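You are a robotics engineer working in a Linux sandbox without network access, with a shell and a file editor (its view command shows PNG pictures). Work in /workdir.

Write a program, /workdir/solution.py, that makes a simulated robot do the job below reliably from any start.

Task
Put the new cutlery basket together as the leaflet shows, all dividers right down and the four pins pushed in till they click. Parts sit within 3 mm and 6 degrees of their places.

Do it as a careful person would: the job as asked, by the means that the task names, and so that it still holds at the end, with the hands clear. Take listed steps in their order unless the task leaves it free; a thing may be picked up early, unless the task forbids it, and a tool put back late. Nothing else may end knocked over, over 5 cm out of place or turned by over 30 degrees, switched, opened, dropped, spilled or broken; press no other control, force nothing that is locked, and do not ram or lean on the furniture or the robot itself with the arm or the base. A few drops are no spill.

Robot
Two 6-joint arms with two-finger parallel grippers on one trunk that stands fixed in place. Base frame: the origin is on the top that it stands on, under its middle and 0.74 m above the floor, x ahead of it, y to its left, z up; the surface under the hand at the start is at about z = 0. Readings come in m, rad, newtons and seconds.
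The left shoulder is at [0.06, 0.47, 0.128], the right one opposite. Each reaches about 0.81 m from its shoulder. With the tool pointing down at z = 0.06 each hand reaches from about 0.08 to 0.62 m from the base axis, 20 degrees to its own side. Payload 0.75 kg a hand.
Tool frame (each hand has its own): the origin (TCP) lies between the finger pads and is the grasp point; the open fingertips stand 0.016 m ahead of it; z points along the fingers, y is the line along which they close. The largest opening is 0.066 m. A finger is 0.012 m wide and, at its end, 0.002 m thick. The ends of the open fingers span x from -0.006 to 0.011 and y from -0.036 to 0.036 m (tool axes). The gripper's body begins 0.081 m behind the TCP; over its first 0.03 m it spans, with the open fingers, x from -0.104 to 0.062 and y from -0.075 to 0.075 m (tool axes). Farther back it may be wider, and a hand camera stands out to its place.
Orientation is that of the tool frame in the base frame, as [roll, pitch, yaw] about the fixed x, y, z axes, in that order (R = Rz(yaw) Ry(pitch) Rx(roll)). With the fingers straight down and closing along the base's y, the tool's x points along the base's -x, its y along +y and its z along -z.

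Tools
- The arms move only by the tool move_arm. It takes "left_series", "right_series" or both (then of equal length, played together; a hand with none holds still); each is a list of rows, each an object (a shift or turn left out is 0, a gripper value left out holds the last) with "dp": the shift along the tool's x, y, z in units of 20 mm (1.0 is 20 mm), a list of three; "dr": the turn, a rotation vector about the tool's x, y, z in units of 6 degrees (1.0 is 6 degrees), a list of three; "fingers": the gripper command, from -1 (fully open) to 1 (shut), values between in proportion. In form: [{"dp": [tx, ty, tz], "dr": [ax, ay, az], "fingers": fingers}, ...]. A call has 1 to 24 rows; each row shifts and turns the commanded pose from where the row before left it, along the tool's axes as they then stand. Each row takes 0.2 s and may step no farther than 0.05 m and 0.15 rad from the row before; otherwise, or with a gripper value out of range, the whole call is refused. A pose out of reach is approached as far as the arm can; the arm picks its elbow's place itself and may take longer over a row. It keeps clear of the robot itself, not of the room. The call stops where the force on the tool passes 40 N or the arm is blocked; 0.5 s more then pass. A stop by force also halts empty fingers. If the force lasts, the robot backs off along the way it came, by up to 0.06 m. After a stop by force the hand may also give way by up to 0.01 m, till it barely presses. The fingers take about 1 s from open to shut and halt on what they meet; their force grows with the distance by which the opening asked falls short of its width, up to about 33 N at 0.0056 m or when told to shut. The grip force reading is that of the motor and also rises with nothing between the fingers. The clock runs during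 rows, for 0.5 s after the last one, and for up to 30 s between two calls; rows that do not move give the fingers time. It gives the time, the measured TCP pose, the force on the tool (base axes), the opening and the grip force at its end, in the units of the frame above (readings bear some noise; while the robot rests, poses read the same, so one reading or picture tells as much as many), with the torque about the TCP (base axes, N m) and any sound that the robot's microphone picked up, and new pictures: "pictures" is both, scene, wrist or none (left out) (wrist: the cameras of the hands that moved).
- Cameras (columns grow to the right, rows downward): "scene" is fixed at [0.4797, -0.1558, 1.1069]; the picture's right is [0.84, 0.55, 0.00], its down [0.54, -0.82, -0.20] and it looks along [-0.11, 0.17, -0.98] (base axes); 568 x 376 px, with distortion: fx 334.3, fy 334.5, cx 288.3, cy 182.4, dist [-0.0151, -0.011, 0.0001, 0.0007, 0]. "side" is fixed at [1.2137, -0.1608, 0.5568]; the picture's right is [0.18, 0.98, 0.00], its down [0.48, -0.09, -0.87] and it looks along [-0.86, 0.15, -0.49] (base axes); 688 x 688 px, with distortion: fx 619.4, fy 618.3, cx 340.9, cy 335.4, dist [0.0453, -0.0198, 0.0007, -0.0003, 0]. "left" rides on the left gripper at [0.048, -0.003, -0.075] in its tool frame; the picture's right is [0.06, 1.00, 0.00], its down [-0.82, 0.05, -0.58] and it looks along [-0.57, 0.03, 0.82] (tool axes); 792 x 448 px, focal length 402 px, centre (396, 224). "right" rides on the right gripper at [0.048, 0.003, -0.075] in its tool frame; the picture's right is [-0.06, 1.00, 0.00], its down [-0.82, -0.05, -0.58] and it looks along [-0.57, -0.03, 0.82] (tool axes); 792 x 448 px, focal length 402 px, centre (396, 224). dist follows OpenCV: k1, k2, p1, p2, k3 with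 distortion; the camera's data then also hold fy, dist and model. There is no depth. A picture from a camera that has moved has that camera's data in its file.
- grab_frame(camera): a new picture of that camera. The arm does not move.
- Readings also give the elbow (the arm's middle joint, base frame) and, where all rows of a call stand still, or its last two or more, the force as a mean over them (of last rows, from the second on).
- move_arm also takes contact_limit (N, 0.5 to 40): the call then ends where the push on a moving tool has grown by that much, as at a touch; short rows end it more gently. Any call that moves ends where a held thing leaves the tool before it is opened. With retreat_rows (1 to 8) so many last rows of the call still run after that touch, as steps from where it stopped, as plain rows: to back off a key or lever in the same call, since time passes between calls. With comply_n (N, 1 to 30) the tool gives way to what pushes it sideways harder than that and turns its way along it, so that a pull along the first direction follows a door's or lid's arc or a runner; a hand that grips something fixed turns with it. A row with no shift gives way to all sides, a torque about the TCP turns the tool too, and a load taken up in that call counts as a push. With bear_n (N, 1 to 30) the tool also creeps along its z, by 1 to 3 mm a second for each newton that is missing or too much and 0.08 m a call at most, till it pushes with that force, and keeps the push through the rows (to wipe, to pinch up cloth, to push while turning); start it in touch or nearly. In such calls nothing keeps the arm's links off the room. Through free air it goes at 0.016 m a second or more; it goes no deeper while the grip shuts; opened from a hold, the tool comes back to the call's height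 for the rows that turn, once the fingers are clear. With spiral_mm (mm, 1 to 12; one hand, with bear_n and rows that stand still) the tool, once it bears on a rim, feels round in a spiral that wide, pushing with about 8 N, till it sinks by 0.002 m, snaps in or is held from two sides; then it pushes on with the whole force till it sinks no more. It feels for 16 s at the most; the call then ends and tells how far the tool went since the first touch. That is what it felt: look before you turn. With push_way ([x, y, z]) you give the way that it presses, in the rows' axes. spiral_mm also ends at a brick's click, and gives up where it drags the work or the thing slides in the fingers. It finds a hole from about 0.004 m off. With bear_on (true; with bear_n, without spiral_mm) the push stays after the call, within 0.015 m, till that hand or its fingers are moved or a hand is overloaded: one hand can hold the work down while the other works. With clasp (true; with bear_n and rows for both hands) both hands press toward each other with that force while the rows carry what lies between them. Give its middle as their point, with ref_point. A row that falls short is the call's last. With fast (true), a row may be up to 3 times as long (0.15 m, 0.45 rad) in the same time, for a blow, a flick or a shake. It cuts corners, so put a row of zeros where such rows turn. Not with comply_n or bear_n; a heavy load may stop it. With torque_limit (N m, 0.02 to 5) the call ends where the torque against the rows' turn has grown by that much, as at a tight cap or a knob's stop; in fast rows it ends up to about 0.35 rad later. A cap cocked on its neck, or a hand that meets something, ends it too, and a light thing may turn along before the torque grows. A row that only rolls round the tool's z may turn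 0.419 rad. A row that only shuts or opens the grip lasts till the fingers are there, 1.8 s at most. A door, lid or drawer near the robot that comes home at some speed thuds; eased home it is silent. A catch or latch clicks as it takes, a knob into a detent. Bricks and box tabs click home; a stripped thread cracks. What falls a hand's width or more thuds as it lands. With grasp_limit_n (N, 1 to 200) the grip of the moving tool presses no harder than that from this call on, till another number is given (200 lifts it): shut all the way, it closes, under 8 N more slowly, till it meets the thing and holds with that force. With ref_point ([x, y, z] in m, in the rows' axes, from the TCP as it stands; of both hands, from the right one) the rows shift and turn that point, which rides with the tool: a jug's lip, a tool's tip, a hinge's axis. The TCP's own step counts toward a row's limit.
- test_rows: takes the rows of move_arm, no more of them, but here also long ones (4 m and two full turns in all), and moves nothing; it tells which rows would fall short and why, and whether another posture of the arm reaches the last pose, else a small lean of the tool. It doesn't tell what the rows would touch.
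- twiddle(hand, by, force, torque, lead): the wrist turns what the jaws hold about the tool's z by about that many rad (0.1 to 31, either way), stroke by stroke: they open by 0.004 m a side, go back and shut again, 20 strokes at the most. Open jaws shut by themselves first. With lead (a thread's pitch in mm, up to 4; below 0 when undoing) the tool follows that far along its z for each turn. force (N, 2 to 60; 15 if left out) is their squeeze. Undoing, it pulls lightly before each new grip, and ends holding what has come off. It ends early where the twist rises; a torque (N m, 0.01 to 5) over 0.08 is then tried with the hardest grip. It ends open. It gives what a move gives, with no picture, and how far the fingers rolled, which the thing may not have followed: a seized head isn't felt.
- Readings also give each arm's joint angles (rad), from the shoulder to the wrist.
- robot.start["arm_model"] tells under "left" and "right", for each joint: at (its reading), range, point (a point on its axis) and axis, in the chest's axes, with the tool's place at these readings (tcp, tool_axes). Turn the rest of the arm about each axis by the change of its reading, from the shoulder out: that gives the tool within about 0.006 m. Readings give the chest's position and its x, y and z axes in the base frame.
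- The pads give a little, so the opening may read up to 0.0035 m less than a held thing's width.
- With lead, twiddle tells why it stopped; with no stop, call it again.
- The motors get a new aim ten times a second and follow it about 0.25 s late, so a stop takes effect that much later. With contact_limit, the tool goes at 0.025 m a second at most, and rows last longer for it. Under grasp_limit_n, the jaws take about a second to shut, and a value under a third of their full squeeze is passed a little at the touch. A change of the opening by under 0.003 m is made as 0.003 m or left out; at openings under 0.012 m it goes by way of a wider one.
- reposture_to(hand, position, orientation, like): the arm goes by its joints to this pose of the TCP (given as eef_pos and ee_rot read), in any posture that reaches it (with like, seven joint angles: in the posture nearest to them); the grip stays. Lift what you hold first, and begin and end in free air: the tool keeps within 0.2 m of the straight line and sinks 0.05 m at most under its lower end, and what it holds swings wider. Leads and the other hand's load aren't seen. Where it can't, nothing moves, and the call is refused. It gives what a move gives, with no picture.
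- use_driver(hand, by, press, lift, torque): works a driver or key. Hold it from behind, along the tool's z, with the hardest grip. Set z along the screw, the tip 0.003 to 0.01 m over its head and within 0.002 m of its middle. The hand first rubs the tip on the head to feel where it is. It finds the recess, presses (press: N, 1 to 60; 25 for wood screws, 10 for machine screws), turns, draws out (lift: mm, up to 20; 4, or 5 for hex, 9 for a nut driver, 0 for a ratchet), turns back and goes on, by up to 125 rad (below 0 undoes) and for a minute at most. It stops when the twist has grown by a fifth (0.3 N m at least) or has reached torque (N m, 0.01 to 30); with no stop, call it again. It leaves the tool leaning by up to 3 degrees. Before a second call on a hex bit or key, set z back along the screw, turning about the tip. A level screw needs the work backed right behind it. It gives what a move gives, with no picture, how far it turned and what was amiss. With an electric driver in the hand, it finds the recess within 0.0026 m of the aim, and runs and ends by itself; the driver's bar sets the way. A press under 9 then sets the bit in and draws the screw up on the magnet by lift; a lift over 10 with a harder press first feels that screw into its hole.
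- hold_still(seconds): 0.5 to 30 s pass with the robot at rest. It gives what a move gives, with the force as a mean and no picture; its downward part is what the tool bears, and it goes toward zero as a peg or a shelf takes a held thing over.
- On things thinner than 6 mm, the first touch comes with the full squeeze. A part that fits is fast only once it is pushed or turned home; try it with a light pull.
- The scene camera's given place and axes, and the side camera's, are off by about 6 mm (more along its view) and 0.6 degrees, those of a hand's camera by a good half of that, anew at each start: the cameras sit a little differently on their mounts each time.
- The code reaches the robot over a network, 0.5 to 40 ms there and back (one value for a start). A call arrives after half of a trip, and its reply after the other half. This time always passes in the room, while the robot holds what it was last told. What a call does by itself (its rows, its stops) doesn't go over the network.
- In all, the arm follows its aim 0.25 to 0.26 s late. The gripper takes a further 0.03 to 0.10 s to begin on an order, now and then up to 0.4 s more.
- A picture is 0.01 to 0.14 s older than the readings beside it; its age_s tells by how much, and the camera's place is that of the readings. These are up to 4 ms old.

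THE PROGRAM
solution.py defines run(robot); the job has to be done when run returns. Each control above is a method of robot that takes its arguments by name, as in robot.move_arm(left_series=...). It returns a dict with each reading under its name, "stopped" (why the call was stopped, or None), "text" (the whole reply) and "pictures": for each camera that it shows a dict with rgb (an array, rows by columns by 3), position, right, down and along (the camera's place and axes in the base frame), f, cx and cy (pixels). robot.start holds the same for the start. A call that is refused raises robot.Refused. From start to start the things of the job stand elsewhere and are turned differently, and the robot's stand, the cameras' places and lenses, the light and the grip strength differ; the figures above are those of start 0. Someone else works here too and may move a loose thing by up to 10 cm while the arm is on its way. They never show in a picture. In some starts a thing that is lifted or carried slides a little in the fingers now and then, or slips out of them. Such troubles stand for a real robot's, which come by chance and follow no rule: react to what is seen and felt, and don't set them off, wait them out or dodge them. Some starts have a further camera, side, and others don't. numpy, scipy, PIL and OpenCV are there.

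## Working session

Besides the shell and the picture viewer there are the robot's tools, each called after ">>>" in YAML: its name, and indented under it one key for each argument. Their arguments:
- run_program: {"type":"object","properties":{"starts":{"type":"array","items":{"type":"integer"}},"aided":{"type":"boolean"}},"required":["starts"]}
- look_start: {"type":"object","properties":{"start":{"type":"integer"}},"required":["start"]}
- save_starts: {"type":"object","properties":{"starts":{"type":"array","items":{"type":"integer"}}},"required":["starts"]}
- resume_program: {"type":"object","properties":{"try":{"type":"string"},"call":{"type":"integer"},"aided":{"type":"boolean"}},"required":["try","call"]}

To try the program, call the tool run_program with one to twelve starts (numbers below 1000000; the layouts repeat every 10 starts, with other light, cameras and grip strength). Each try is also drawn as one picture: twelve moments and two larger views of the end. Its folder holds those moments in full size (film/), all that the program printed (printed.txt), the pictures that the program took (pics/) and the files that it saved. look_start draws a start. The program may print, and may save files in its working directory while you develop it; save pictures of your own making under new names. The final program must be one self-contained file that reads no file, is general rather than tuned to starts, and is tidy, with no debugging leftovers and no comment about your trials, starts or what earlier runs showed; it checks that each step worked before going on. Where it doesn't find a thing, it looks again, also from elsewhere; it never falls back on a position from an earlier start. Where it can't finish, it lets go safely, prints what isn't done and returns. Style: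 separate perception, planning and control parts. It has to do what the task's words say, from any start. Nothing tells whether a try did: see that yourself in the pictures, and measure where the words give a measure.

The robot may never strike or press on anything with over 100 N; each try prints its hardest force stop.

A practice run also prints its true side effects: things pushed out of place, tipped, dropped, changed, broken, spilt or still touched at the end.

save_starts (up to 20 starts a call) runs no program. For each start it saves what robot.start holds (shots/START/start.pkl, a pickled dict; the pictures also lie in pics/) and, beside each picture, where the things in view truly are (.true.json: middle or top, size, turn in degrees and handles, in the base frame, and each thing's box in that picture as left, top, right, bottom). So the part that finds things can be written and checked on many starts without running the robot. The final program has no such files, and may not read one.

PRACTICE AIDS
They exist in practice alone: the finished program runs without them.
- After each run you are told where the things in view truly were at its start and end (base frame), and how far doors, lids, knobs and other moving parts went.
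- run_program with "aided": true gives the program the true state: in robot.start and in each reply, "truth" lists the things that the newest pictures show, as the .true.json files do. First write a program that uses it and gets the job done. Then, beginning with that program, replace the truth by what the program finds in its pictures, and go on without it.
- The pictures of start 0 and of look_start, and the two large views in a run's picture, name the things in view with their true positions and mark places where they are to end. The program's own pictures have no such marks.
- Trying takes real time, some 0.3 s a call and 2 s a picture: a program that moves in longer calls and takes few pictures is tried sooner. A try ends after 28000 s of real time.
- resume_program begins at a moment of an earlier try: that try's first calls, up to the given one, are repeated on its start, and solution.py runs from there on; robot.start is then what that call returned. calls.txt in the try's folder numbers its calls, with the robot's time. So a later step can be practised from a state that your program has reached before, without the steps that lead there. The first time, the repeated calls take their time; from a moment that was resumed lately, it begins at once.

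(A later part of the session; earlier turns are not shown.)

```bash
cd /workdir/dev; cat src/00_head.py src/10_models.py src/20_belief.py
```

```text
"""Puts the cutlery basket together: long dividers, short dividers, corner posts, rim, locking pins.

Lengths are in mm and angles in rad; poses are 4 x 4 matrices in the robot's base frame.
The file has five parts: models, perception, planning, control and the job itself.
"""
import collections
import contextlib
import functools
import itertools

import cv2
import numpy as np
from scipy.spatial import cKDTree
from scipy.spatial.distance import cdist
from scipy.spatial.transform import Rotation

HANDS = ("left", "right")
OTHER = {"left": "right", "right": "left"}
DEG = np.pi / 180
X, Y, Z = np.eye(3)


class Trouble(Exception):
    """A step could not be done."""


class Brushed(Trouble):
    """An arm's links have touched something."""


class Cramped(Trouble):
    """No arm has room for a step."""


def rot(turn):
    return cv2.Rodrigues(np.asarray(turn, float))[0]


def pose(shift=(0, 0, 0), turn=(0, 0, 0)):
    """A pose from a shift and a rotation vector or matrix."""
    out = np.eye(4)
    out[:3, :3] = turn if np.ndim(turn) == 2 else rot(turn)
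    out[:3, 3] = shift
    return out


def log(frame):
    """The shift and the rotation vector of a pose."""
    return np.r_[frame[:3, 3], Rotation.from_matrix(frame[:3, :3]).as_rotvec()]


def inv(frame):
    return pose(-frame[:3, 3] @ frame[:3, :3], frame[:3, :3].T)


def carry(frame, points):
    return np.asarray(points, float) @ frame[:3, :3].T + frame[:3, 3]


def raised(frame, height):
    return pose(height * Z) @ frame


def adjoint(frame):
    """Maps a small motion (shift, turn) in a frame's own axes to its parent's."""
    out = np.zeros((6, 6))
    out[:3, :3] = out[3:, 3:] = frame[:3, :3]
    out[:3, 3:] = np.cross(frame[:3, 3], frame[:3, :3].T).T
    return out


def spread(shift, turn):
    """Standard deviations along (mm) and about (degrees) three axes."""
    return np.r_[np.broadcast_to(shift, 3), np.broadcast_to(turn, 3) * DEG]


def unit(vectors):
    return vectors / (np.linalg.norm(vectors, axis=-1, keepdims=True) + 1e-12)


def ramp(values, zero, one):
    return np.clip((values - zero) / (one - zero), 0, 1)


def heading(vector):
    return np.arctan2(vector[1], vector[0])


def first(row):
    return row[0]
# ======================================================================================
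# Models: the parts of the kit and the robot's arms
# ======================================================================================

def box(x, y, z):
    """A solid from three (low, high) spans: middle, half sizes and a flag for round."""
    spans = np.array([x, y, z], float)
    return np.r_[spans.mean(1), np.ptp(spans, axis=1) / 2, 0]


def cylinder(x, y, radius, z):
    return np.array([x, y, np.mean(z), radius, radius, np.ptp(z) / 2, 1])


def distances(local, solids):
    """Signed distances of points (solid, point, xyz), each in its solid's own frame."""
    half, is_round = solids[:, None, 3:6], solids[:, None, 6] > 0
    over = np.abs(local) - half
    over[..., 0] = np.where(is_round, np.hypot(local[..., 0], local[..., 1]) - half[..., 0], over[..., 0])
    over[..., 1] = np.where(is_round, -1e3, over[..., 1])
    return np.linalg.norm(np.maximum(over, 0), axis=-1) + np.minimum(over.max(-1), 0)


class Shape:
    """A rigid thing made of boxes and upright cylinders, with sample points along its edges."""

    def __init__(self, name, colour, solids, spacing, bore=0):
        self.name, self.colour, self.solids = name, colour, np.array(solids)
        self.half = (np.abs(self.solids[:, :3]) + self.solids[:, 3:6]).max(0)
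        self.is_round = bool(self.solids[:, 6].all())
        samples = np.concatenate([self._edge_samples(solid, spacing) for solid in self.solids])
        for face in (2, 3):
            samples = samples[self.gaps(samples[:, 0] + 0.3 * samples[:, face]) > 0.1]
        if bore:
            mouths = self._edge_samples(cylinder(0, 0, bore, (-self.half[2], self.half[2])), spacing)
            samples = np.concatenate([samples, mouths[mouths[:, 2, 2] != 0] * np.array([1, 1, 1, -1])[:, None]])
        self.points, self.tangents, self.face_a, self.face_b = samples.transpose(1, 0, 2)

    def gaps(self, points):
        return distances(points - self.solids[:, None, :3], self.solids).min(0)

    def skin(self):
        """Points spread evenly over the open surface, in random order, and the normals there."""
        points = np.random.default_rng(0).uniform(-self.half - 1, self.half + 1, (200000, 3))
        points = points[np.abs(self.gaps(points) - 0.25) < 0.2][:2000]
        normals = unit(np.transpose([self.gaps(points + 0.01 * axis) - self.gaps(points) for axis in (X, Y, Z)]))
        is_open = self.gaps(points + 6 * normals) > 2
        return (points - 0.25 * normals)[is_open], normals[is_open]

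    @staticmethod
    def _edge_samples(solid, spacing):
        """Rows of point, tangent and the normals of the two faces that meet there."""
        if solid[6]:
            angles = np.arange(40) * np.pi / 20
            corners = np.c_[np.cos(angles), np.sin(angles), 0 * angles] * solid[3] * 1.001
        else:
            corners = np.array([[1, 1, 0], [-1, 1, 0], [-1, -1, 0], [1, -1, 0]]) * solid[3:6]
        sides = np.roll(corners, -1, axis=0) - corners
        normals = unit(np.cross(sides, Z))
        up = solid[5] * Z
        rows = []
        for k, corner in enumerate(corners + solid[:3]):
            for start, span, face_a, face_b in ((corner + up, sides[k], Z, normals[k]),
                                                (corner - up, sides[k], -Z, normals[k]),
                                                (corner - up, 2 * up, normals[k - 1], normals[k])):
                count = max(1, round(np.linalg.norm(span) / (spacing if face_a[2] else min(spacing, 2.5))))
                rows += [(start + span * (i + 0.5) / count, unit(span), face_a, face_b) for i in range(count)]
        return np.array(rows)


def divider(name, colour, half_length, cuts, cut_side):
    """A plate 4 mm thick and 50 mm high with half-height cuts in its upper (1) or lower (-1) edge."""
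    ends = [-half_length, *[cut + side for cut in cuts for side in (-2.5, 2.5)], half_length]
    teeth = [box(ends[i:i + 2], (-2, 2), (0, 25 * cut_side)) for i in range(0, len(ends), 2)]
    return Shape(name, colour, [box((-half_length, half_length), (-2, 2), (0, -25 * cut_side)), *teeth], 2.5)


def frame_solids(thickness, radius, z, lift=0):
    """Four straight sides joined by four round corners, as the basket and its rim have."""
    x, y, t = *CORNERS[0], thickness / 2
    return ([box((-x, x), (s * y - t, s * y + t), (z[0] + lift, z[1])) for s in (-1, 1)]
            + [box((s * x - t, s * x + t), (-y, y), (z[0] + lift, z[1])) for s in (-1, 1)]
            + [cylinder(*corner, radius, z) for corner in CORNERS])


# The basket's own frame lies under its middle, with x along its long sides.
CORNERS = np.array([(135, 105), (-135, 105), (-135, -105), (135, -105)], float)
LONG_SLOTS, SHORT_SLOTS = (-51.5, 0, 51.5), (-66.5, 0, 66.5)
BOARD_TOP, FLOOR_TOP, WALL_TOP = 12, 5, 60
HOLE_PITCH = np.array([11.9, 11.85])
FLOOR_HOLES = np.array([(*(HOLE_PITCH * (i, j + 0.5)), FLOOR_TOP) for i in range(-10, 11) for j in range(-8, 8)])

BASKET = Shape("basket", "grey", frame_solids(4, 13.4, (0, WALL_TOP))
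               + [box((-135, 135), (-105, 105), (0, FLOOR_TOP))], 4)
LONG = divider("long divider", "blue", 132, SHORT_SLOTS, 1)
SHORT = divider("short divider", "yellow", 102, LONG_SLOTS, -1)
DIVIDERS = LONG, SHORT
POST = Shape("post", "white", [cylinder(0, 0, 9, (-25, 25))], 1.5, bore=4.6)
RIM = Shape("rim", "green", frame_solids(6, 13.5, (-10, 10), 2), 5)
PIN = Shape("pin", "red", [cylinder(0, 0, 8.4, (42.3, 44)), cylinder(0, 0, 10, (32, 42.3)),
                           cylinder(0, 0, 3.8, (-44, 32))], 1.5)

# Things to keep clear of. The leaflet leans back from its lower edge, which lies along its x.
LEAFLET = Shape("leaflet", "grey", [box((-210, 210), (-2, 2), (0, 305))], 100)
LEAFLET_LEAN = pose(turn=-29.5 * DEG * X)
TRUNK = Shape("trunk", "grey", [cylinder(0, 0, 24, (0, 1000)), cylinder(0, 0, 50, (0, 110))], 1000)
CLIPS = Shape("clips", "wood", [box((x - 8, x + 8), (y - 3, y + 3), (-25, -9)) for x in (-80, 80) for y in (-6, 6)], 100)
HOLDERS = {LONG: CLIPS, SHORT: CLIPS, POST: Shape("peg", "wood", [cylinder(0, 0, 5, (-25, -9))], 100),
           PIN: Shape("block", "wood", [cylinder(0, 0, 21, (-44, -12))], 100)}
END_FOR_END = pose(turn=np.pi * X)


class Linkage:
    """The six joints of one arm: waist, shoulder, elbow, forearm roll, wrist pitch, wrist roll."""
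    JOINTS = [0, 1, 3, 4, 5, 6]
    CRANK, UPPER, FORE, HAND = 59.6, 300, 300, 199.8

    def __init__(self, start, hand):
        model = start["arm_model"][hand]
        self.sense = np.sign(model["axis"][0][2])
        self.shoulder = 1000 * (np.array(start["chest position"]) + model["point"][1])
        self.limits = np.array(model["range"])[self.JOINTS]
        self.axes = [self.sense * Z, Y, Y, self.sense * Z, Y, self.sense * Z]
        self.links = np.array([0 * Z, (self.CRANK, 0, self.UPPER), 0 * Z, self.FORE * Z, 0 * Z, self.HAND * Z])

    def forward(self, q):
        """The tool's pose, and a point and the axis of each joint."""
        turn, place, points, axes = np.eye(3), self.shoulder, [], []
        for angle, axis, link in zip(q, self.axes, self.links):
            points.append(place)
            axes.append(turn @ axis)
            turn = turn @ rot(angle * axis)
            place = place + turn @ link
        return pose(place, turn), np.array(points), np.array(axes)

    def jacobian(self, q, about):
        """How each joint shifts and turns a point that rides with the tool."""
        _, points, axes = self.forward(q)
        return np.vstack([np.cross(axes, about - points).T, axes.T])

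    def inverse(self, tool):
        """The joint angles for a pose of the tool, elbow up, or None if it is out of reach."""
        wrist = tool[:3, 3] - self.HAND * tool[:3, 2] - self.shoulder
        upper, crank = np.hypot(self.CRANK, self.UPPER), np.arctan2(self.CRANK, self.UPPER)
        cosine = (wrist @ wrist - upper ** 2 - self.FORE ** 2) / (2 * upper * self.FORE)
        if abs(cosine) >= 1:
            return None
        bend, waist = np.arccos(cosine), heading(wrist)
        shoulder = (np.arctan2(np.hypot(*wrist[:2]), wrist[2]) - crank
                    - np.arctan2(self.FORE * np.sin(bend), upper + self.FORE * cosine))
        rest = (rot(waist * Z) @ rot((shoulder + bend + crank) * Y)).T @ tool[:3, :3]
        roll, pitch, spin = heading(rest[:2, 2]), np.arccos(np.clip(rest[2, 2], -1, 1)), heading(rest[2] * (-1, 1, 0))
        return np.array([waist * self.sense, shoulder, bend + crank, roll * self.sense, pitch, spin * self.sense])

    def extension(self, q):
        """How far the wrist stands out from the waist's axis."""
        return self.UPPER * np.sin(q[1]) + self.CRANK * np.cos(q[1]) + self.FORE * np.sin(q[1] + q[2])

    def weight_torques(self, q):
        """The torque (N m) that the arm's own weight puts on each joint."""
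        tool, points, axes = self.forward(q)
        torques = np.zeros(6)
        for middle, mass, joints in (((points[1] + points[2]) / 2, 0.8, 2), ((points[2] + points[4]) / 2, 0.7, 3),
                                     (0.6 * points[4] + 0.4 * tool[:3, 3], 0.9, 6)):
            lever = (middle - points[:joints]) / 1000
            torques[:joints] += 9.81 * mass * (lever[:, 0] * axes[:joints, 1] - lever[:, 1] * axes[:joints, 0])
        return torques


FINGERTIP, FINGER_WIDTH = 16, 12


def block(x, y, z):
    return np.array(list(itertools.product(x, y, z)), float)


def finger_hulls(gap):
    """Corner points of the convex pieces of both fingers, in the tool's frame."""
    blade = np.vstack([block((-4.5, 6), (-0.3, 2), [17.5]), block((-20, 26), (-0.3, 43), [-81])])
    root = block((-25, 31), (5, 50), (-81, -51))
    return [(piece + Y * gap / 2) * (1, side, 1) for side in (-1, 1) for piece in (blade, root)]


GRIPPER_HULLS = [block((-30, 30), (-78, 78), (-78, -125)), block((-104, 62), (-28, 28), (-72, -135))]
# ======================================================================================
# Perception: what the cameras show, and a filter that holds where everything is
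# ======================================================================================

class Part:
    """One thing of the kit. Its parent is None (it stands by itself), a hand or the basket."""

    def __init__(self, shape, parent=None):
        self.shape, self.parent = shape, parent
        self.is_checked = False  # the last look found it where it is believed to be
        self.is_astray = False  # it has fallen, and may lie anyhow
        self.grip = None  # how it is meant to be held, while it is
        self.has_clicked, self.presses = False, 0

    @property
    def may_swing(self):
        """A fallen divider may be caught at one end and swing round in the fingers as it is lifted."""
        return self.is_astray and self.shape in DIVIDERS


class Belief:
    """A Kalman filter over the poses of the parts and the errors of both arms and their cameras."""
    PLAY = np.array([1.5, 1.5, 1.5, 2.5, 2.0, 2.5]) * 1e-3

    def __init__(self, start):
        self.links = {hand: Linkage(start, hand) for hand in HANDS}
        self.values, self.slots, self.cov = {}, {}, np.zeros((0, 0))
        self.parts, self.q, self.gap, self.mount = [], {}, {}, {}
        self.leaflet, self.empty_holders = None, []
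        for hand in HANDS:
            self._add((hand, "offset"), np.zeros(6), [0.015, 0.025, 0.025, 0.06, 0.06, 0.06])
            self._add((hand, "give"), np.zeros(6), [0.003] * 6)
            self._add((hand, "lash"), np.zeros(6), [0.005] * 6)
            self._add((hand, "play"), np.zeros(6), self.PLAY)
            self._add((hand, "eye"), np.eye(4), [2.5] * 3 + [0.006] * 3)
            self.mount[hand] = inv(read_tool(start, hand)) @ read_camera(start["pictures"][hand])
        self.read(start)

    def _add(self, key, value, sigma):
        size = len(self.cov)
        self.values[key], self.slots[key] = value, slice(size, size + 6)
        self.cov = np.pad(self.cov, (0, 6))
        self.cov[size:, size:] = np.diag(np.square(sigma))

    def add_part(self, shape, frame, sigma, parent=None):
        part = Part(shape, parent)
        self._add(part, frame, sigma)
        self.parts.append(part)
        return part

    def remove_part(self, part):
        self.parts.remove(part)
        del self.values[part]
        kept = np.delete(np.arange(len(self.cov)), self.slots.pop(part))
        self.cov = self.cov[np.ix_(kept, kept)]
        self.slots = {key: slice(6 * k, 6 * k + 6) for k, key in enumerate(self.slots)}

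    def read(self, reply):
        """Takes over new readings. The play of a joint that has moved is unknown again."""
        for hand in HANDS:
            q = self.links[hand].inverse(read_tool(reply, hand))
            if q is None:
                q = np.array(reply[hand + "_joint angles"])[Linkage.JOINTS]
            travel = np.maximum(np.abs(q - self.q.get(hand, q)) - 0.0008, 0)
            keep, slot = np.exp(-travel / 0.02), self.slots[hand, "play"]
            self.values[hand, "play"] = self.values[hand, "play"] * keep
            self.cov[slot] *= keep[:, None]
            self.cov[:, slot] *= keep
            self.cov[slot, slot] += np.diag(self.PLAY ** 2 * (1 - keep ** 2) + 0.0002 ** 2 * (travel.max() > 0))
            slot = self.slots[hand, "offset"]
            self.cov[slot, slot] += np.diag(0.001 ** 2 * travel)
            self.q[hand], self.gap[hand] = q, 1000 * reply[hand + "_finger_gap"]

    def joint_errors(self, hand, q):
        """How far the joints truly stand from a reading, and how that depends on the filter's state."""
        load = self.links[hand].weight_torques(q)
        factors = {"offset": np.ones(6), "give": load, "lash": np.tanh(load / 0.1), "play": np.ones(6)}
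        return sum(self.values[hand, name] * factor for name, factor in factors.items()), factors

    def angles(self, hand):
        return self.q[hand] + self.joint_errors(hand, self.q[hand])[0]

    def of_shape(self, shape):
        return [part for part in self.parts if part.shape is shape]

    def corners(self, part, frame=None, margin=0):
        """The corners of a box round a part, where it is or at a given pose."""
        spans = [(-half, half) for half in part.shape.half + margin]
        return carry(self.pose(part) if frame is None else frame, block(*spans))

    def is_upright(self, part):
        return self.pose(part)[2, 2] > np.cos(30 * DEG)

    def held(self, hand):
        return next((part for part in self.parts if part.parent == hand), None)

    def has_shifted(self, part):
        """Whether a part sits in the fingers clearly otherwise than it was meant to."""
        return (np.abs(log(inv(part.grip.hold) @ self.relative(part.parent, part)[0])) > spread(10, 7)).any()

    def eye(self, hand):
        return self.pose((hand, "eye"))[:3, 3]

    def holders(self, parts):
        """The clips, pegs and blocks in which some parts stand, each with its pose."""
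        return [(Part(HOLDERS[part.shape]), self.pose(part)) for part in parts
                if part.shape in HOLDERS and part.parent is None and not part.is_astray]

    def solids(self, leave_out=(), with_holders=True):
        """All that is known to be in the room, but for some parts."""
        placed = [(Part(TRUNK), np.eye(4))] + [(part, self.pose(part)) for part in self.parts if part not in leave_out]
        if self.leaflet is not None:
            placed.append((Part(LEAFLET), self.leaflet))
        return Solids(placed + (self.empty_holders + self.holders(self.parts) if with_holders else []))

    def axes(self, part):
        """The axes in which a part is apt to move, in its own frame: those of the hand that holds it, else level ones."""
        frame = self.pose(part)
        level = pose(frame[:3, 3], heading(frame[:, 0]) * Z)
        return inv(frame) @ (self.pose(part.parent) if part.parent in HANDS else level)

    def locate(self, what):
        """The pose of a part, a hand's tool or a (hand, "eye"), and its derivative by the state."""
        slope = np.zeros((6, len(self.cov)))
        if what is None:
            return np.eye(4), slope
        if what in HANDS:
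            errors, factors = self.joint_errors(what, self.q[what])
            twists = self.links[what].jacobian(self.q[what] + errors, np.zeros(3))
            for name, factor in factors.items():
                slope[:, self.slots[what, name]] = twists * factor
            return self.links[what].forward(self.q[what] + errors)[0], slope
        if isinstance(what, Part):
            frame, slope = self.locate(what.parent)
        else:
            frame, slope = self.locate(what[0])
            frame = frame @ self.mount[what[0]]
        frame = frame @ self.values[what]
        slope[:, self.slots[what]] += adjoint(frame)
        return frame, slope

    def pose(self, what):
        return self.locate(what)[0]

    def relative(self, what, reference):
        """The pose of one thing in the frame of another, and its derivative in its own axes."""
        (frame, slope), (base, base_slope) = self.locate(what), self.locate(reference)
        return inv(base) @ frame, adjoint(inv(frame)) @ (slope - base_slope)

    def doubt(self, what, reference):
        slope = self.relative(what, reference)[1]
        return slope @ self.cov @ slope.T

    def shifted(self, values, change):
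        return {key: value @ pose(*change[self.slots[key]].reshape(2, 3)) if value.ndim == 2
                else value + change[self.slots[key]] for key, value in values.items()}

    def update(self, what, reference, measure, rounds):
        """Iterated update from evidence on a relative pose; tells whether the evidence was taken.

        measure(round, pose, prior mean, prior covariance) gives the information matrix and vector
        on a small motion of that pose, or None to leave everything as it was.
        """
        prior, change = self.values, np.zeros(len(self.cov))
        for number in range(rounds):
            frame, slope = self.relative(what, reference)
            cross = self.cov @ slope.T
            evidence = measure(number, frame, -slope @ change, slope @ cross)
            if evidence is None:
                self.values = prior
                return False
            matrix, vector = evidence
            gain = cross @ np.linalg.inv(np.eye(6) + matrix @ slope @ cross)
            change = gain @ (vector + matrix @ slope @ change)
            self.values = self.shifted(prior, change)
        self.cov = self.cov - gain @ matrix @ cross.T
        self.cov = (self.cov + self.cov.T) / 2
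        return True

    def constrain(self, what, reference, frame, sigma):
        """Takes as evidence that a relative pose is as given, within sigma along and about its own axes."""
        matrix = np.diag(1 / np.square(sigma))
        self.update(what, reference, lambda _, now, *prior: (matrix, matrix @ log(inv(now) @ frame)), 2)

    def loosen(self, part, sigma):
        """Allows that a part has shifted and turned by about sigma."""
        slopes = adjoint(self.axes(part)) * sigma
        self.cov[self.slots[part], self.slots[part]] += slopes @ slopes.T

    def loosen_joints(self, hand):
        """Allows that an arm's joints are farther off than usual, for as long as they stand still."""
        slot = self.slots[hand, "play"]
        self.cov[slot, slot] += np.diag(np.square(8 * self.PLAY))

    def square(self, part):
        """Takes as evidence that a held part lies flat against both finger pads, if it is held like that."""
        if not part.grip.by_edges:
            self.constrain(part.parent, part, part.grip.hold, spread((1e3, 0.4, 1e3), (0.5, 1e3, 0.4)))

    def save(self):
        return dict(self.values), self.cov.copy()

    def restore(self, state):
        self.values, self.cov = dict(state[0]), state[1].copy()

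    def attach(self, part, parent):
        """From now on the part moves with this parent."""
        self.values[part], slope = self.relative(part, parent)
        part.parent = parent
        self.cov[self.slots[part]] = slope @ self.cov
        self.cov[:, self.slots[part]] = self.cov @ slope.T

    def displace(self, part, motion):
        """Moves a part by a known motion in its own frame."""
        slot, slope = self.slots[part], adjoint(inv(motion))
        self.values[part] = self.values[part] @ motion
        self.cov[slot] = slope @ self.cov[slot]
        self.cov[:, slot] = self.cov[:, slot] @ slope.T

    def reset(self, part, parent, frame, sigma):
        """Forgets where a part was and puts it near a pose in its parent's frame."""
        self.values[part], part.parent = frame, parent
        self.cov[self.slots[part]] = self.cov[:, self.slots[part]] = 0
        self.loosen(part, sigma)


def read_tool(reply, hand):
    turn = Rotation.from_euler("xyz", reply[hand + "_ee_rot"]).as_matrix()
    return pose(1000 * np.array(reply[hand + "_eef_pos"]), turn)


def read_camera(picture):
    axes = np.array([picture["right"], picture["down"], picture["along"]]).T
    return pose(1000 * np.array(picture["position"]), Rotation.from_matrix(axes).as_matrix())


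class Solids:
    """The solids of some parts at given poses, for casting rays and measuring distances."""

    def __init__(self, placed):
        self.owners = [part for part, _ in placed]
        self.solids = np.concatenate([part.shape.solids for part, _ in placed])
        self.owner = np.concatenate([[k] * len(part.shape.solids) for k, part in enumerate(self.owners)])
        self.turns = np.array([frame[:3, :3] for _, frame in placed])[self.owner]
        self.middles = np.concatenate([carry(frame, part.shape.solids[:, :3]) for part, frame in placed])

    def distances(self, points):
        return distances((points - self.middles[:, None]) @ self.turns, self.solids)

    def cast(self, origin, rays):
        """How far each ray goes (in its own lengths) and the number of the part that it meets, or -1."""
        start = (origin - self.middles[:, None]) @ self.turns
        way = rays @ self.turns + 1e-9
        half, is_round = self.solids[:, None, 3:6], self.solids[:, 6] > 0
        enter, leave = (-np.sign(way) * half - start) / way, (np.sign(way) * half - start) / way
        flat_start, flat_way = start[is_round, :, :2], way[is_round, :, :2]
        square = (flat_way ** 2).sum(-1)
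        nearest = -(flat_start * flat_way).sum(-1) / square
        chord = nearest ** 2 - ((flat_start ** 2).sum(-1) - half[is_round, :, 0] ** 2) / square
        chord = np.sign(chord) * np.sqrt(np.abs(chord))
        enter[is_round, :, 0], leave[is_round, :, 0] = nearest - chord, nearest + chord
        enter, leave = enter.max(-1), leave.min(-1)
        enter[(enter > leave) | (enter < 0)] = np.inf
        length = enter.min(0)
        return length, np.where(np.isfinite(length), self.owner[enter.argmin(0)], -1)
```

```bash
cd /workdir/dev; cat src/22_view.py src/24_tracker.py
```

```text
TINTS = {"blue": (-1, 0, 1), "yellow": (-1.2, 2.2, -1), "green": (-0.6, 1.2, -0.6), "red": (1, -1.6, 0.6)}


def tint(rgb, colour):
    """How strongly white-balanced pixels lean to a colour; wood and grey give about 0, the kit's parts over 0.15."""
    total = rgb.sum(-1) + 25
    if colour in ("grey", "white"):
        return (0.3 - np.ptp(rgb, axis=-1) / total * 1.2) * ramp(total, 90, 150)
    if colour == "red":
        return rgb @ np.float32(TINTS[colour]) / total * (rgb[..., 0] > rgb[..., 2]) - 0.03
    return rgb @ np.float32(TINTS[colour]) / total


def colour_share(rgb, colour):
    """How surely white-balanced pixels have a colour, from 0 to 1."""
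    red, green, blue = np.moveaxis(rgb / (rgb.sum(-1, keepdims=True) + 25), -1, 0)
    if colour == "wood":
        return ramp(red - blue, 0.08, 0.14) * ramp(red - green, 0.28, 0.2) * ramp(red - green, 0, 0.04)
    if colour == "white":
        return ramp(rgb.min(-1) / np.percentile(rgb.min(-1), 99), 0.3, 0.9)
    if colour == "yellow":
        return ramp(tint(rgb, colour), 0.06, 0.12) * (red > green)
    return ramp(tint(rgb, colour), *{"blue": (0.12, 0.22), "green": (0.08, 0.16)}.get(colour, (0.12, 0.2)))


class View:
    """One picture, white-balanced, with its camera's pose and a mask of what the robot's arms hide."""

    def __init__(self, picture, hand=None):
        self.hand, self.frame = hand, read_camera(picture)
        self.focus, self.centre = picture["f"], np.array([picture["cx"], picture["cy"]])
        rgb = np.asarray(picture["rgb"], np.float32)
        if picture.get("dist") is not None:
            lens, plain = ([[self.focus, 0, self.centre[0]], [0, fy, self.centre[1]], [0, 0, 1]]
                           for fy in (picture.get("fy", self.focus), self.focus))
            rgb = cv2.undistort(rgb, np.array(lens), np.array(picture["dist"], float), None, np.array(plain))
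        pixels = rgb[::4, ::4].reshape(-1, 3)
        neutral = pixels[(np.ptp(pixels, axis=1) < 0.25 * pixels.max(1)) & (pixels.max(1) > 45)]
        if len(neutral) > 200:
            rgb = rgb / np.median(neutral / neutral.mean(1, keepdims=True), axis=0)
        self.rgb = cv2.GaussianBlur(rgb.astype(np.float32), (0, 0), 0.6)
        self.free = np.ones(rgb.shape[:2], np.uint8)
        self._spots = None

    def pixels(self, points):
        """Where points in the camera's frame lie in the picture."""
        return points[..., :2] / np.maximum(points[..., 2:], 1) * self.focus + self.centre

    def rays(self, pixels):
        return np.concatenate([(pixels - self.centre) / self.focus, np.ones(pixels.shape[:-1] + (1,))], axis=-1)

    @staticmethod
    def sample(image, pixels):
        pixels = np.clip(pixels, -10, 5000).astype(np.float32)
        if not pixels.size:
            return np.zeros(pixels.shape[:-1] + image.shape[2:])
        if pixels.ndim == 2:
            return View.sample(image, pixels[:, None])[:, 0]
        return cv2.remap(image, pixels[..., 0], pixels[..., 1], cv2.INTER_LINEAR)

    def shows(self, points):
        """Whether points in the camera's frame lie in the picture, clear of the arms."""
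        return (points[..., 2] > 20) & (self.sample(self.free, self.pixels(points)) > 0)

    def hide(self, points):
        """Masks the convex hull of points in the camera's frame."""
        front, behind = points[points[:, 2] >= 8], points[points[:, 2] < 8]
        if len(front) < 3:
            return
        share = (front[:, None, 2:] - 8) / (front[:, None, 2:] - behind[:, 2:])
        cut = (front[:, None] + share * (behind - front[:, None])).reshape(-1, 3)
        hull = cv2.convexHull(np.round(self.pixels(np.vstack([front, cut]))).astype(np.int32))
        cv2.fillConvexPoly(self.free, hull, 0)

    def mask_arms(self, belief):
        to_camera = inv(self.frame)
        self.free[:] = 1
        for hand in HANDS:
            tool = to_camera @ belief.pose(hand)
            for piece in finger_hulls(belief.gap[hand]):
                self.hide(carry(tool, piece))
            if hand != self.hand:
                for piece in GRIPPER_HULLS:
                    self.hide(carry(tool, piece))
                joints = carry(to_camera, belief.links[hand].forward(belief.q[hand])[1])
                cube = block(*[(-35, 35)] * 3)
                for a, b in ((joints[1], joints[2]), (joints[2], joints[4]), (joints[4], carry(tool, -110 * Z))):
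                    self.hide(np.vstack([a + cube, b + cube]))
        self.free = cv2.erode(self.free, np.ones((7, 7), np.uint8), borderValue=0)

    def spots(self):
        """The middles of small dark spots, such as the holes in the basket's floor."""
        if self._spots is None:
            grey = self.rgb.mean(2)
            around = cv2.GaussianBlur(cv2.morphologyEx(grey, cv2.MORPH_CLOSE, np.ones((27, 27), np.uint8)), (0, 0), 2)
            dark = (grey < 0.62 * around) & (around > 30)
            _, _, stats, middles = cv2.connectedComponentsWithStats(dark.astype(np.uint8), connectivity=4)
            width, height, area = stats[:, 2:5].T
            self._spots = middles[(area > 6) & (np.maximum(width, height) < 36) & (area > 0.42 * width * height)]
        return self._spots


CHOICES = 4


class Clues:
    """Measurements along lines in a picture: for each line a few places where its feature may lie.

    slopes: how a small motion of the part shifts the feature along the line (px);
    offsets, weights: the candidate places and their strengths; is_edge: an outline, not a hole.
    """

    def __init__(self, slopes, offsets, weights, is_edge):
        self.slopes, self.offsets, self.weights, self.is_edge = slopes, offsets, weights, is_edge

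    @staticmethod
    def join(*clues):
        return Clues(*(np.concatenate([getattr(c, name) for c in clues])
                       for name in ("slopes", "offsets", "weights", "is_edge")))

    def agreement(self, motion, sigma):
        """For each line and candidate, how well it agrees with one or many motions of the part."""
        misses = self.offsets - (motion @ self.slopes.T)[..., None]
        return self.weights * np.exp(-0.5 * (misses / sigma) ** 2)

    def weakest(self, agreement):
        """The agreement of the edges that tell a shift along the part's x or y, whichever is less, if there are enough.

        Long edges and a grid of holes agree with a wrong place as well.
        """
        weights = (unit(self.slopes[:, :3])[:, :2] ** 2 * self.is_edge[:, None]).T
        return min([(row @ agreement + 5) / (row.sum() + 5) for row in weights if row.sum() > 18], default=1)

    def consensus(self, mean, cov, rng, tries=96):
        """The motion that most lines agree on, and whether it has no close rival.

        Each try walks through lines at random, and each line that it takes narrows its prior.
        """
        usable = np.flatnonzero(self.weights.max(1) > 0.2)
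        if len(usable) == 0:
            return mean, True
        motions, covs, each = np.tile(mean, (tries, 1)), np.tile(cov, (tries, 1, 1)), np.arange(tries)
        for _ in range(20):
            line = rng.choice(usable, tries)
            cross = np.einsum("hab,hb->ha", covs, self.slopes[line])
            variance = (cross * self.slopes[line]).sum(1) + 0.5
            misses = self.offsets[line] - (motions * self.slopes[line]).sum(1)[:, None]
            odds = self.weights[line] * np.exp(-0.5 * misses ** 2 / variance[:, None])
            choice = (odds * rng.random(odds.shape)).argmax(1)
            gain = cross / variance[:, None] * (odds[each, choice] > 0.01)[:, None]
            motions += gain * misses[each, choice][:, None]
            covs -= gain[:, :, None] * cross[:, None]
        surprise = np.einsum("ha,ab,hb->h", motions - mean, np.linalg.pinv(cov, 1e-12), motions - mean)
        votes = np.where(self.is_edge, 1, 40 / max((~self.is_edge).sum(), 40))
        score = self.agreement(motions, 1.0).max(2) @ votes * min(1, 80 / votes.sum()) - 0.3 * surprise
        best = score.argmax()
        elsewhere = (np.abs((motions - motions[best]) @ self.slopes.T) > 3).mean(1) > 0.4
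        return motions[best], not (elsewhere & (score > 0.85 * score[best]) & (surprise < surprise[best] + 12)).any()

    def evidence(self, motion, mean, cov):
        """Refines a motion; gives the information matrix and vector, and each line's agreement."""
        lines = np.arange(len(self.slopes))
        for sigma in (1.5, 1.1, 0.8, 0.8):
            agreement = self.agreement(motion, sigma)
            choice = agreement.argmax(1)
            weight, offset = agreement[lines, choice], self.offsets[lines, choice]
            for group, noise, most in ((self.is_edge, 0.5, 30), (~self.is_edge, 0.3, 40)):
                weight[group] /= noise ** 2 * max(1, weight[group].sum() / most)
            slopes = np.c_[self.slopes, self.is_edge]
            matrix, vector = slopes.T @ (slopes * weight[:, None]), slopes.T @ (weight * offset)
            # All outlines of a part may lie a little too far in or out together.
            common = matrix[:6, 6] / (matrix[6, 6] + 1 / 0.4 ** 2)
            matrix, vector = matrix[:6, :6] - np.outer(common, matrix[6, :6]), vector[:6] - common * vector[6]
            motion = mean + cov @ np.linalg.solve(np.eye(6) + matrix @ cov, vector - matrix @ mean)
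        return matrix, vector, self.agreement(motion, 1.2).max(1)


def line_slopes(view, frame, points, normals):
    """How far a small motion of a part shifts its points along lines in the picture."""
    seen = carry(frame, points)
    push = np.c_[normals, -(normals * seen[:, :2]).sum(1) / seen[:, 2]] * (view.focus / seen[:, 2:]) @ frame[:3, :3]
    return np.c_[push, np.cross(points, push)]


def outline(view, part, frame, scene):
    """The edge points of a part that should show: points, pixels, outward directions, and which are creases.

    frame is the part's pose in the camera's frame, scene all solids in that frame. A crease is an
    edge of a top face that is seen against the part's own colour.
    """
    shape = part.shape
    to_eye = unit(inv(frame)[:3, 3] - shape.points)
    facing_a, facing_b = (to_eye * shape.face_a).sum(1), (to_eye * shape.face_b).sum(1)
    on_top = (shape.face_a[:, 2] * shape.points[:, 2] > shape.half[2] - 0.5) & (facing_a > 0.2) & (shape is not PIN)
    chosen = (facing_a * facing_b < 0) | on_top
    if shape is BASKET:
        chosen &= shape.points[:, 2] > WALL_TOP / 2
    if shape is PIN and part.parent is None and (view.frame @ frame)[2, 2] > 0.8:
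        chosen &= shape.points[:, 2] > -8  # the rest stands in its holder
    if shape in DIVIDERS and isinstance(part.parent, Part):
        chosen &= np.abs(shape.points[:, 0]) < shape.half[0] - 7  # the ends stand in the guides
    chosen &= view.shows(carry(frame, shape.points))
    points, on_top = shape.points[chosen], on_top[chosen]
    if not len(points):
        return points, np.zeros((0, 2)), np.zeros((0, 2)), on_top
    outward = shape.face_b[chosen] + shape.face_a[chosen] * ~on_top[:, None]
    seen = carry(frame, points)
    pixels = view.pixels(seen)
    along = view.pixels(carry(frame, points + shape.tangents[chosen])) - pixels
    normals = unit(along[:, ::-1] * (1, -1))
    across = ((view.pixels(carry(frame, points + outward)) - pixels) * normals).sum(1)
    normals *= np.sign(across)[:, None]
    probes = view.rays(np.vstack([pixels + step * normals for step in (-2.5, 0.5, 3)]))
    (_, depth_edge, depth_out), (owner_in, _, owner_out) = (found.reshape(3, -1) for found in scene.cast(np.zeros(3), probes))
    own = scene.owners.index(part)
    crease = np.array([other.shape.colour for other in scene.owners] + [""])[owner_out] == shape.colour
    good = (owner_in == own) & (np.linalg.norm(along, axis=1) > 0.35 * view.focus / seen[:, 2])
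    good &= (depth_edge > seen[:, 2] - 2) & ((depth_out > seen[:, 2] - 1.5) | (on_top & (owner_out == own)))
    good &= ~crease | (on_top & (np.abs(across) > 0.7))
    return points[good], pixels[good], normals[good], crease[good]


def edge_clues(view, part, frame, scene, cov):
    """Looks for a part's edges on either side of where they are expected."""
    points, pixels, normals, crease = outline(view, part, frame, scene)
    if not len(points):
        return Clues(np.zeros((0, 6)), np.zeros((0, CHOICES)), np.zeros((0, CHOICES)), np.zeros(0, bool))
    slopes = line_slopes(view, frame, points, normals)
    reach = np.minimum(3 + 3 * np.sqrt(np.einsum("na,ab,nb->n", slopes, cov, slopes)), 60)
    steps = np.arange(-np.ceil(reach.max()) - 3, np.ceil(reach.max()) + 3.1, 0.5)
    path = pixels[:, None] + steps[:, None] * normals[:, None]
    profile, free = view.sample(view.rgb, path), view.sample(view.free, path)
    change = np.linalg.norm(profile[:, 7:-3] - profile[:, 3:-7], axis=2)
    before, peak, after = change[:, :-2], change[:, 1:-1], change[:, 2:]
    inner, outer, steps = profile[:, 2:-10], profile[:, 10:-2], steps[6:-6]
    inside, outside = (tint(side, part.shape.colour) for side in (inner, outer))
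    brighter = ramp(inner.sum(2) / (outer.sum(2) + 1), 1, 1.1)
    stands_out = ramp(inside - outside, 0.01, 0.06)
    if part.shape.colour == "white":
        weights = ramp(inside, 0.08, 0.16)
    elif part.shape.colour == "grey":
        weights = ramp(inside, 0.08, 0.16) * np.maximum(np.maximum(stands_out, brighter), 0.4)
    else:
        weights = ramp(inside, 0, 0.06) * np.where(crease[:, None], brighter, np.maximum(stands_out, 0.5 * brighter))
    weights *= ramp(peak / (inner.sum(2) + 30), 0.012, 0.05) * (peak >= 0.6 * cv2.dilate(peak, np.ones((1, 9), np.uint8)))
    weights *= (peak >= before) & (peak > after) & (np.abs(steps) < reach[:, None]) & (free[:, 6:-6] > 0)
    offsets = steps + 0.25 * np.clip((before - after) / (before - 2 * peak + after - 1e-6), -2, 2)
    best = np.argsort(-weights * np.sqrt(peak), axis=1)[:, :CHOICES]
    return Clues(slopes, np.take_along_axis(offsets, best, 1), np.take_along_axis(weights, best, 1),
                 np.ones(len(points), bool))


def open_holes(view, frame, scene):
    """The holes of the basket's floor that should show whole, and large enough to be found."""
    seen = carry(frame, FLOOR_HOLES)
    size = (view.focus * 5 / np.maximum(seen[:, 2], 1)) ** 2 * np.abs(unit(seen) @ frame[:3, 2])
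    holes = FLOOR_HOLES[view.shows(seen) & (size > 14)]
    if not len(holes):
        return holes
    corners = carry(frame, holes[:, None] + 3.5 * np.array([X + Y, X - Y, Y - X, -X - Y]))
    clear = scene.cast(np.zeros(3), corners.reshape(-1, 3))[0].reshape(-1, 4) > 0.995
    return holes[(clear & view.shows(corners)).all(1)]


def hole_clues(view, frame, scene):
    """Pairs the holes in the basket's floor with the nearest dark spots."""
    holes, spots = open_holes(view, frame, scene), view.spots()
    if len(spots) < CHOICES or not len(holes):
        holes, offsets = holes[:0], np.zeros((0, CHOICES, 2))
    else:
        pixels = view.pixels(carry(frame, holes))
        offsets = spots[cKDTree(spots).query(pixels, CHOICES)[1]] - pixels[:, None]
    weights = np.linalg.norm(offsets, axis=2)
    weights = ramp(weights, 2 * weights[:, :1] + 6, weights[:, :1] + 2)
    return Clues.join(*(Clues(line_slopes(view, frame, holes, np.tile(normal, (len(holes), 1))), offsets @ normal,
                              weights, np.zeros(len(holes), bool)) for normal in np.eye(2)))


def hole_pattern(view, frame):
    """Grows the grid of floor holes from a seed; gives their pixels and places, true up to whole pitches."""
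    spots = view.spots()
    if len(spots) < 30:
        return None
    eye = inv(frame)
    rays = view.rays(spots) @ eye[:3, :3].T
    cells = (eye[:3, 3] + rays * (FLOOR_TOP - eye[2, 3]) / rays[:, 2:])[:, :2] / HOLE_PITCH
    tree = cKDTree(cells)
    neighbours = sum(tree.query(cells + step)[0] < 0.3 for step in itertools.product((-1, 0, 1), repeat=2))
    best = None
    for seed in np.argsort(-neighbours + 0.01 * np.linalg.norm(cells, axis=1))[:6]:
        grid = cells - cells[seed]
        for radius, slack in ((1.5, 0.3), (2.5, 0.3), (4, 0.15), (6, 0.15), (9, 0.15), (14, 0.15), (22, 0.1), (22, 0.08)):
            whole = np.round(grid)
            member = (np.linalg.norm(grid - whole, axis=1) < slack) & (np.abs(whole).max(1) < radius)
            mapping = cv2.findHomography(spots[member], whole[member])[0] if member.sum() >= 6 else None
            if mapping is None:
                break
            grid = cv2.perspectiveTransform(spots[None], mapping)[0]
        else:
            if member.sum() >= 30 and (best is None or member.sum() > len(best[0])):
                places = (whole[member] + np.round(cells[seed] - (0, 0.5)) + (0, 0.5)) * HOLE_PITCH
                best = spots[member], np.c_[places, np.full(len(places), FLOOR_TOP)]
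    return best
class Tracker:
    """Fits the known parts into the hand cameras' pictures and feeds the result to the filter."""
    SEEN, SURE = 0.5, 0.7  # the share of its expected features that shows a known part, and a new one

    def __init__(self, belief):
        self.belief = belief
        self.rng = np.random.default_rng(0)

    def scene(self, view):
        to_camera = inv(self.belief.pose((view.hand, "eye")))
        return Solids([(part, to_camera @ self.belief.pose(part)) for part in self.belief.parts])

    @staticmethod
    def clues(view, part, frame, scene, cov):
        edges = edge_clues(view, part, frame, scene, cov)
        return Clues.join(edges, hole_clues(view, frame, scene)) if part.shape is BASKET else edges

    def refresh(self, view):
        view.frame = self.belief.pose((view.hand, "eye"))
        view.mask_arms(self.belief)

    def fit(self, view, part, start=None):
        """Updates the filter from one part in one picture, if need be from a given pose in the camera's frame.

        Gives the share of the expected features that were found, or None if the picture cannot tell.
        """
        found = [None]

        def measure(number, frame, mean, cov):
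            if start is not None and number < 3:
                matrix = np.diag([1e2] * 3 + [1e6] * 3)
                return matrix, matrix @ log(inv(frame) @ start)
            wide = number == 0
            if view.shows(carry(frame, part.shape.points[::3])).sum() < 4:
                return None
            clues = self.clues(view, part, frame, self.scene(view), cov if wide else 0 * cov)
            if len(clues.slopes) < (12 if part.parent == view.hand else 18):
                return None
            motion, is_clear = clues.consensus(mean, cov, self.rng) if wide else (np.zeros(6), True)
            matrix, vector, agreement = clues.evidence(motion, mean, cov)
            if agreement.mean() > 0.4 and not is_clear:
                return None
            found[0] = min(agreement.mean(), 1.2 * clues.weakest(agreement) if part.shape in (BASKET, *DIVIDERS) else 1)
            return (matrix, vector) if found[0] > (0.2 if wide else self.SEEN) else None

        taken = self.belief.update(part, (view.hand, "eye"), measure, 3 if start is None else 5)
        return found[0] if taken or (found[0] or 0) <= 0.2 else min(found[0], self.SEEN)

    def refit(self, view, part, sigma):
        """Tries whether a part has moved by about sigma; gives its share if it is surely found, else changes nothing."""
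        state = self.belief.save()
        self.belief.loosen(part, sigma)
        before = self.belief.pose(part)  # DEV
        share = self.fit(view, part, self.by_holes(view, part, 1) if part.shape is BASKET else None)
        if (share or 0) > self.SURE:
            note("   refit", part.shape.name, log(inv(before) @ self.belief.pose(part)) / spread(1, 1))  # DEV
            return share
        self.belief.restore(state)
        return None

    def seek(self, views, part, sigma, shares):
        """Looks for a part within about sigma, which may be far; gives better shares or else the given ones.

        A part of a telling colour is sought by its silhouette first, and a fallen divider also the other way up.
        """
        latest = {view.hand: view for view in views}.values()
        if part.shape.colour not in TINTS:
            if max(shares, default=0) > self.SEEN:
                return shares
            return [share for view in latest if (share := self.refit(view, part, np.minimum(sigma, spread(12, 6))))] or shares
        before = self.belief.pose(part)  # DEV
        silhouettes = Silhouettes(views, part.shape, self.belief.solids([part]))
        _, frame = max((silhouettes.search(self.belief.pose(part), self.belief.axes(part), sigma, self.rng)
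                        for _ in range(2)), key=first)
        state = self.belief.save()
        options = [(np.mean(shares or [0]) + 0.1, shares, state)]
        for trial in [frame, frame @ END_FOR_END][:1 + part.may_swing]:
            self.belief.reset(part, part.parent, inv(self.belief.pose(part.parent)) @ trial, np.minimum(sigma, spread(4, 3)))
            found = [share for view in latest if (share := self.fit(view, part)) is not None]
            note("   seek", part.shape.name, log(inv(before) @ self.belief.pose(part)) / spread(1, 1), np.array(shares) * 10, np.array(found) * 10)  # DEV
            if max(found, default=0) > self.SEEN:
                options.append((np.mean(found), found, self.belief.save()))
            self.belief.restore(state)
        _, shares, state = max(options, key=first)
        self.belief.restore(state)
        return shares

    def fit_all(self, view, basket):
        """Fits the basket, then the best known parts first; gives their shares and the mean for those not held."""
        def doubt(part):
            return part is not basket, np.trace(self.belief.doubt(part, (view.hand, "eye"))[:3, :3])

        shares = {part: self.fit(view, part) for part in sorted(self.belief.parts, key=doubt)}
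        shares = {part: share for part, share in shares.items() if share is not None}
        landmarks = [share for part, share in shares.items() if part.parent not in HANDS]
        return shares, np.mean(landmarks) if len(landmarks) > 1 else 1

    def track(self, views, basket):
        """Gives each part's shares of found features. Where most parts seem to have moved, the camera is doubted."""
        found = {part: [] for part in self.belief.parts}
        for view in views:
            self.refresh(view)
            before = self.belief.save()
            shares, support = self.fit_all(view, basket)
            if support < self.SEEN:
                after = self.belief.save()
                self.belief.restore(before)
                self.belief.loosen_joints(view.hand)
                others, support = self.fit_all(view, basket)
                note("   camera doubted", view.hand, round(support, 2))  # DEV
                if support > self.SURE:
                    shares = others
                else:
                    self.belief.restore(after)
            for part, share in {basket: None, **shares}.items():
                if (share or 0) <= self.SEEN and part.parent is None:
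                    share = self.refit(view, part, spread((5, 5, 0.3), (0.2, 0.2, 1.5))) or share
                if share is not None:
                    found[part].append(share)
                    part.is_checked = share > self.SURE or (part.is_checked and (share > 0.3 or part.parent is not None))
            self.refresh(view)
        LAST["found"] = found  # DEV
        return found

    def by_holes(self, view, basket, reach):
        """The basket's pose in a camera's frame, sought up to so many holes off; None unless it is certain."""
        frame = self.belief.relative(basket, (view.hand, "eye"))[0]
        pattern = hole_pattern(view, frame)
        if pattern is None:
            return None
        pixels, places = pattern
        for _ in range(6):
            slopes = np.vstack([line_slopes(view, frame, places, np.tile(normal, (len(places), 1)))
                                for normal in np.eye(2)])
            misses = (pixels - view.pixels(carry(frame, places))).T.ravel()
            frame = frame @ pose(*np.linalg.lstsq(slopes, misses, rcond=None)[0].reshape(2, 3))
        built = [(part, self.belief.relative(part, basket)[0]) for part in self.belief.parts if part.parent or part is basket]
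        ranking = []
        for step in itertools.product(range(-reach, reach + 1), repeat=2):
            shift = np.r_[step * HOLE_PITCH, 0]
            strays = (np.abs(places - shift)[:, :2] > CORNERS[0] - 2).any(1).sum()
            if strays < 0.05 * len(places):
                trial = frame @ pose(shift)
                clues = self.clues(view, basket, trial, Solids([(part, trial @ at) for part, at in built]), np.zeros((6, 6)))
                agreement = clues.agreement(np.zeros(6), 1.2).max(1)
                score = (agreement[clues.is_edge] - 0.4).sum() + (agreement[~clues.is_edge] - 0.7).sum() - strays
                ranking.append((score, trial))
        ranking.sort(key=first, reverse=True)
        note("lock", [round(entry[0]) for entry in ranking[:3]])  # DEV
        if ranking and ranking[0][0] > 20 + max([0] + [score for score, _ in ranking[1:]]):
            return ranking[0][1]
        return None

    def lock_on(self, view, basket):
        """Finds the basket in a picture whose camera is known only roughly; tells whether that is certain."""
        self.refresh(view)
        start = self.by_holes(view, basket, 5)
        basket.is_checked = start is not None and (self.fit(view, basket, start) or 0) > self.SEEN
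        return basket.is_checked
```

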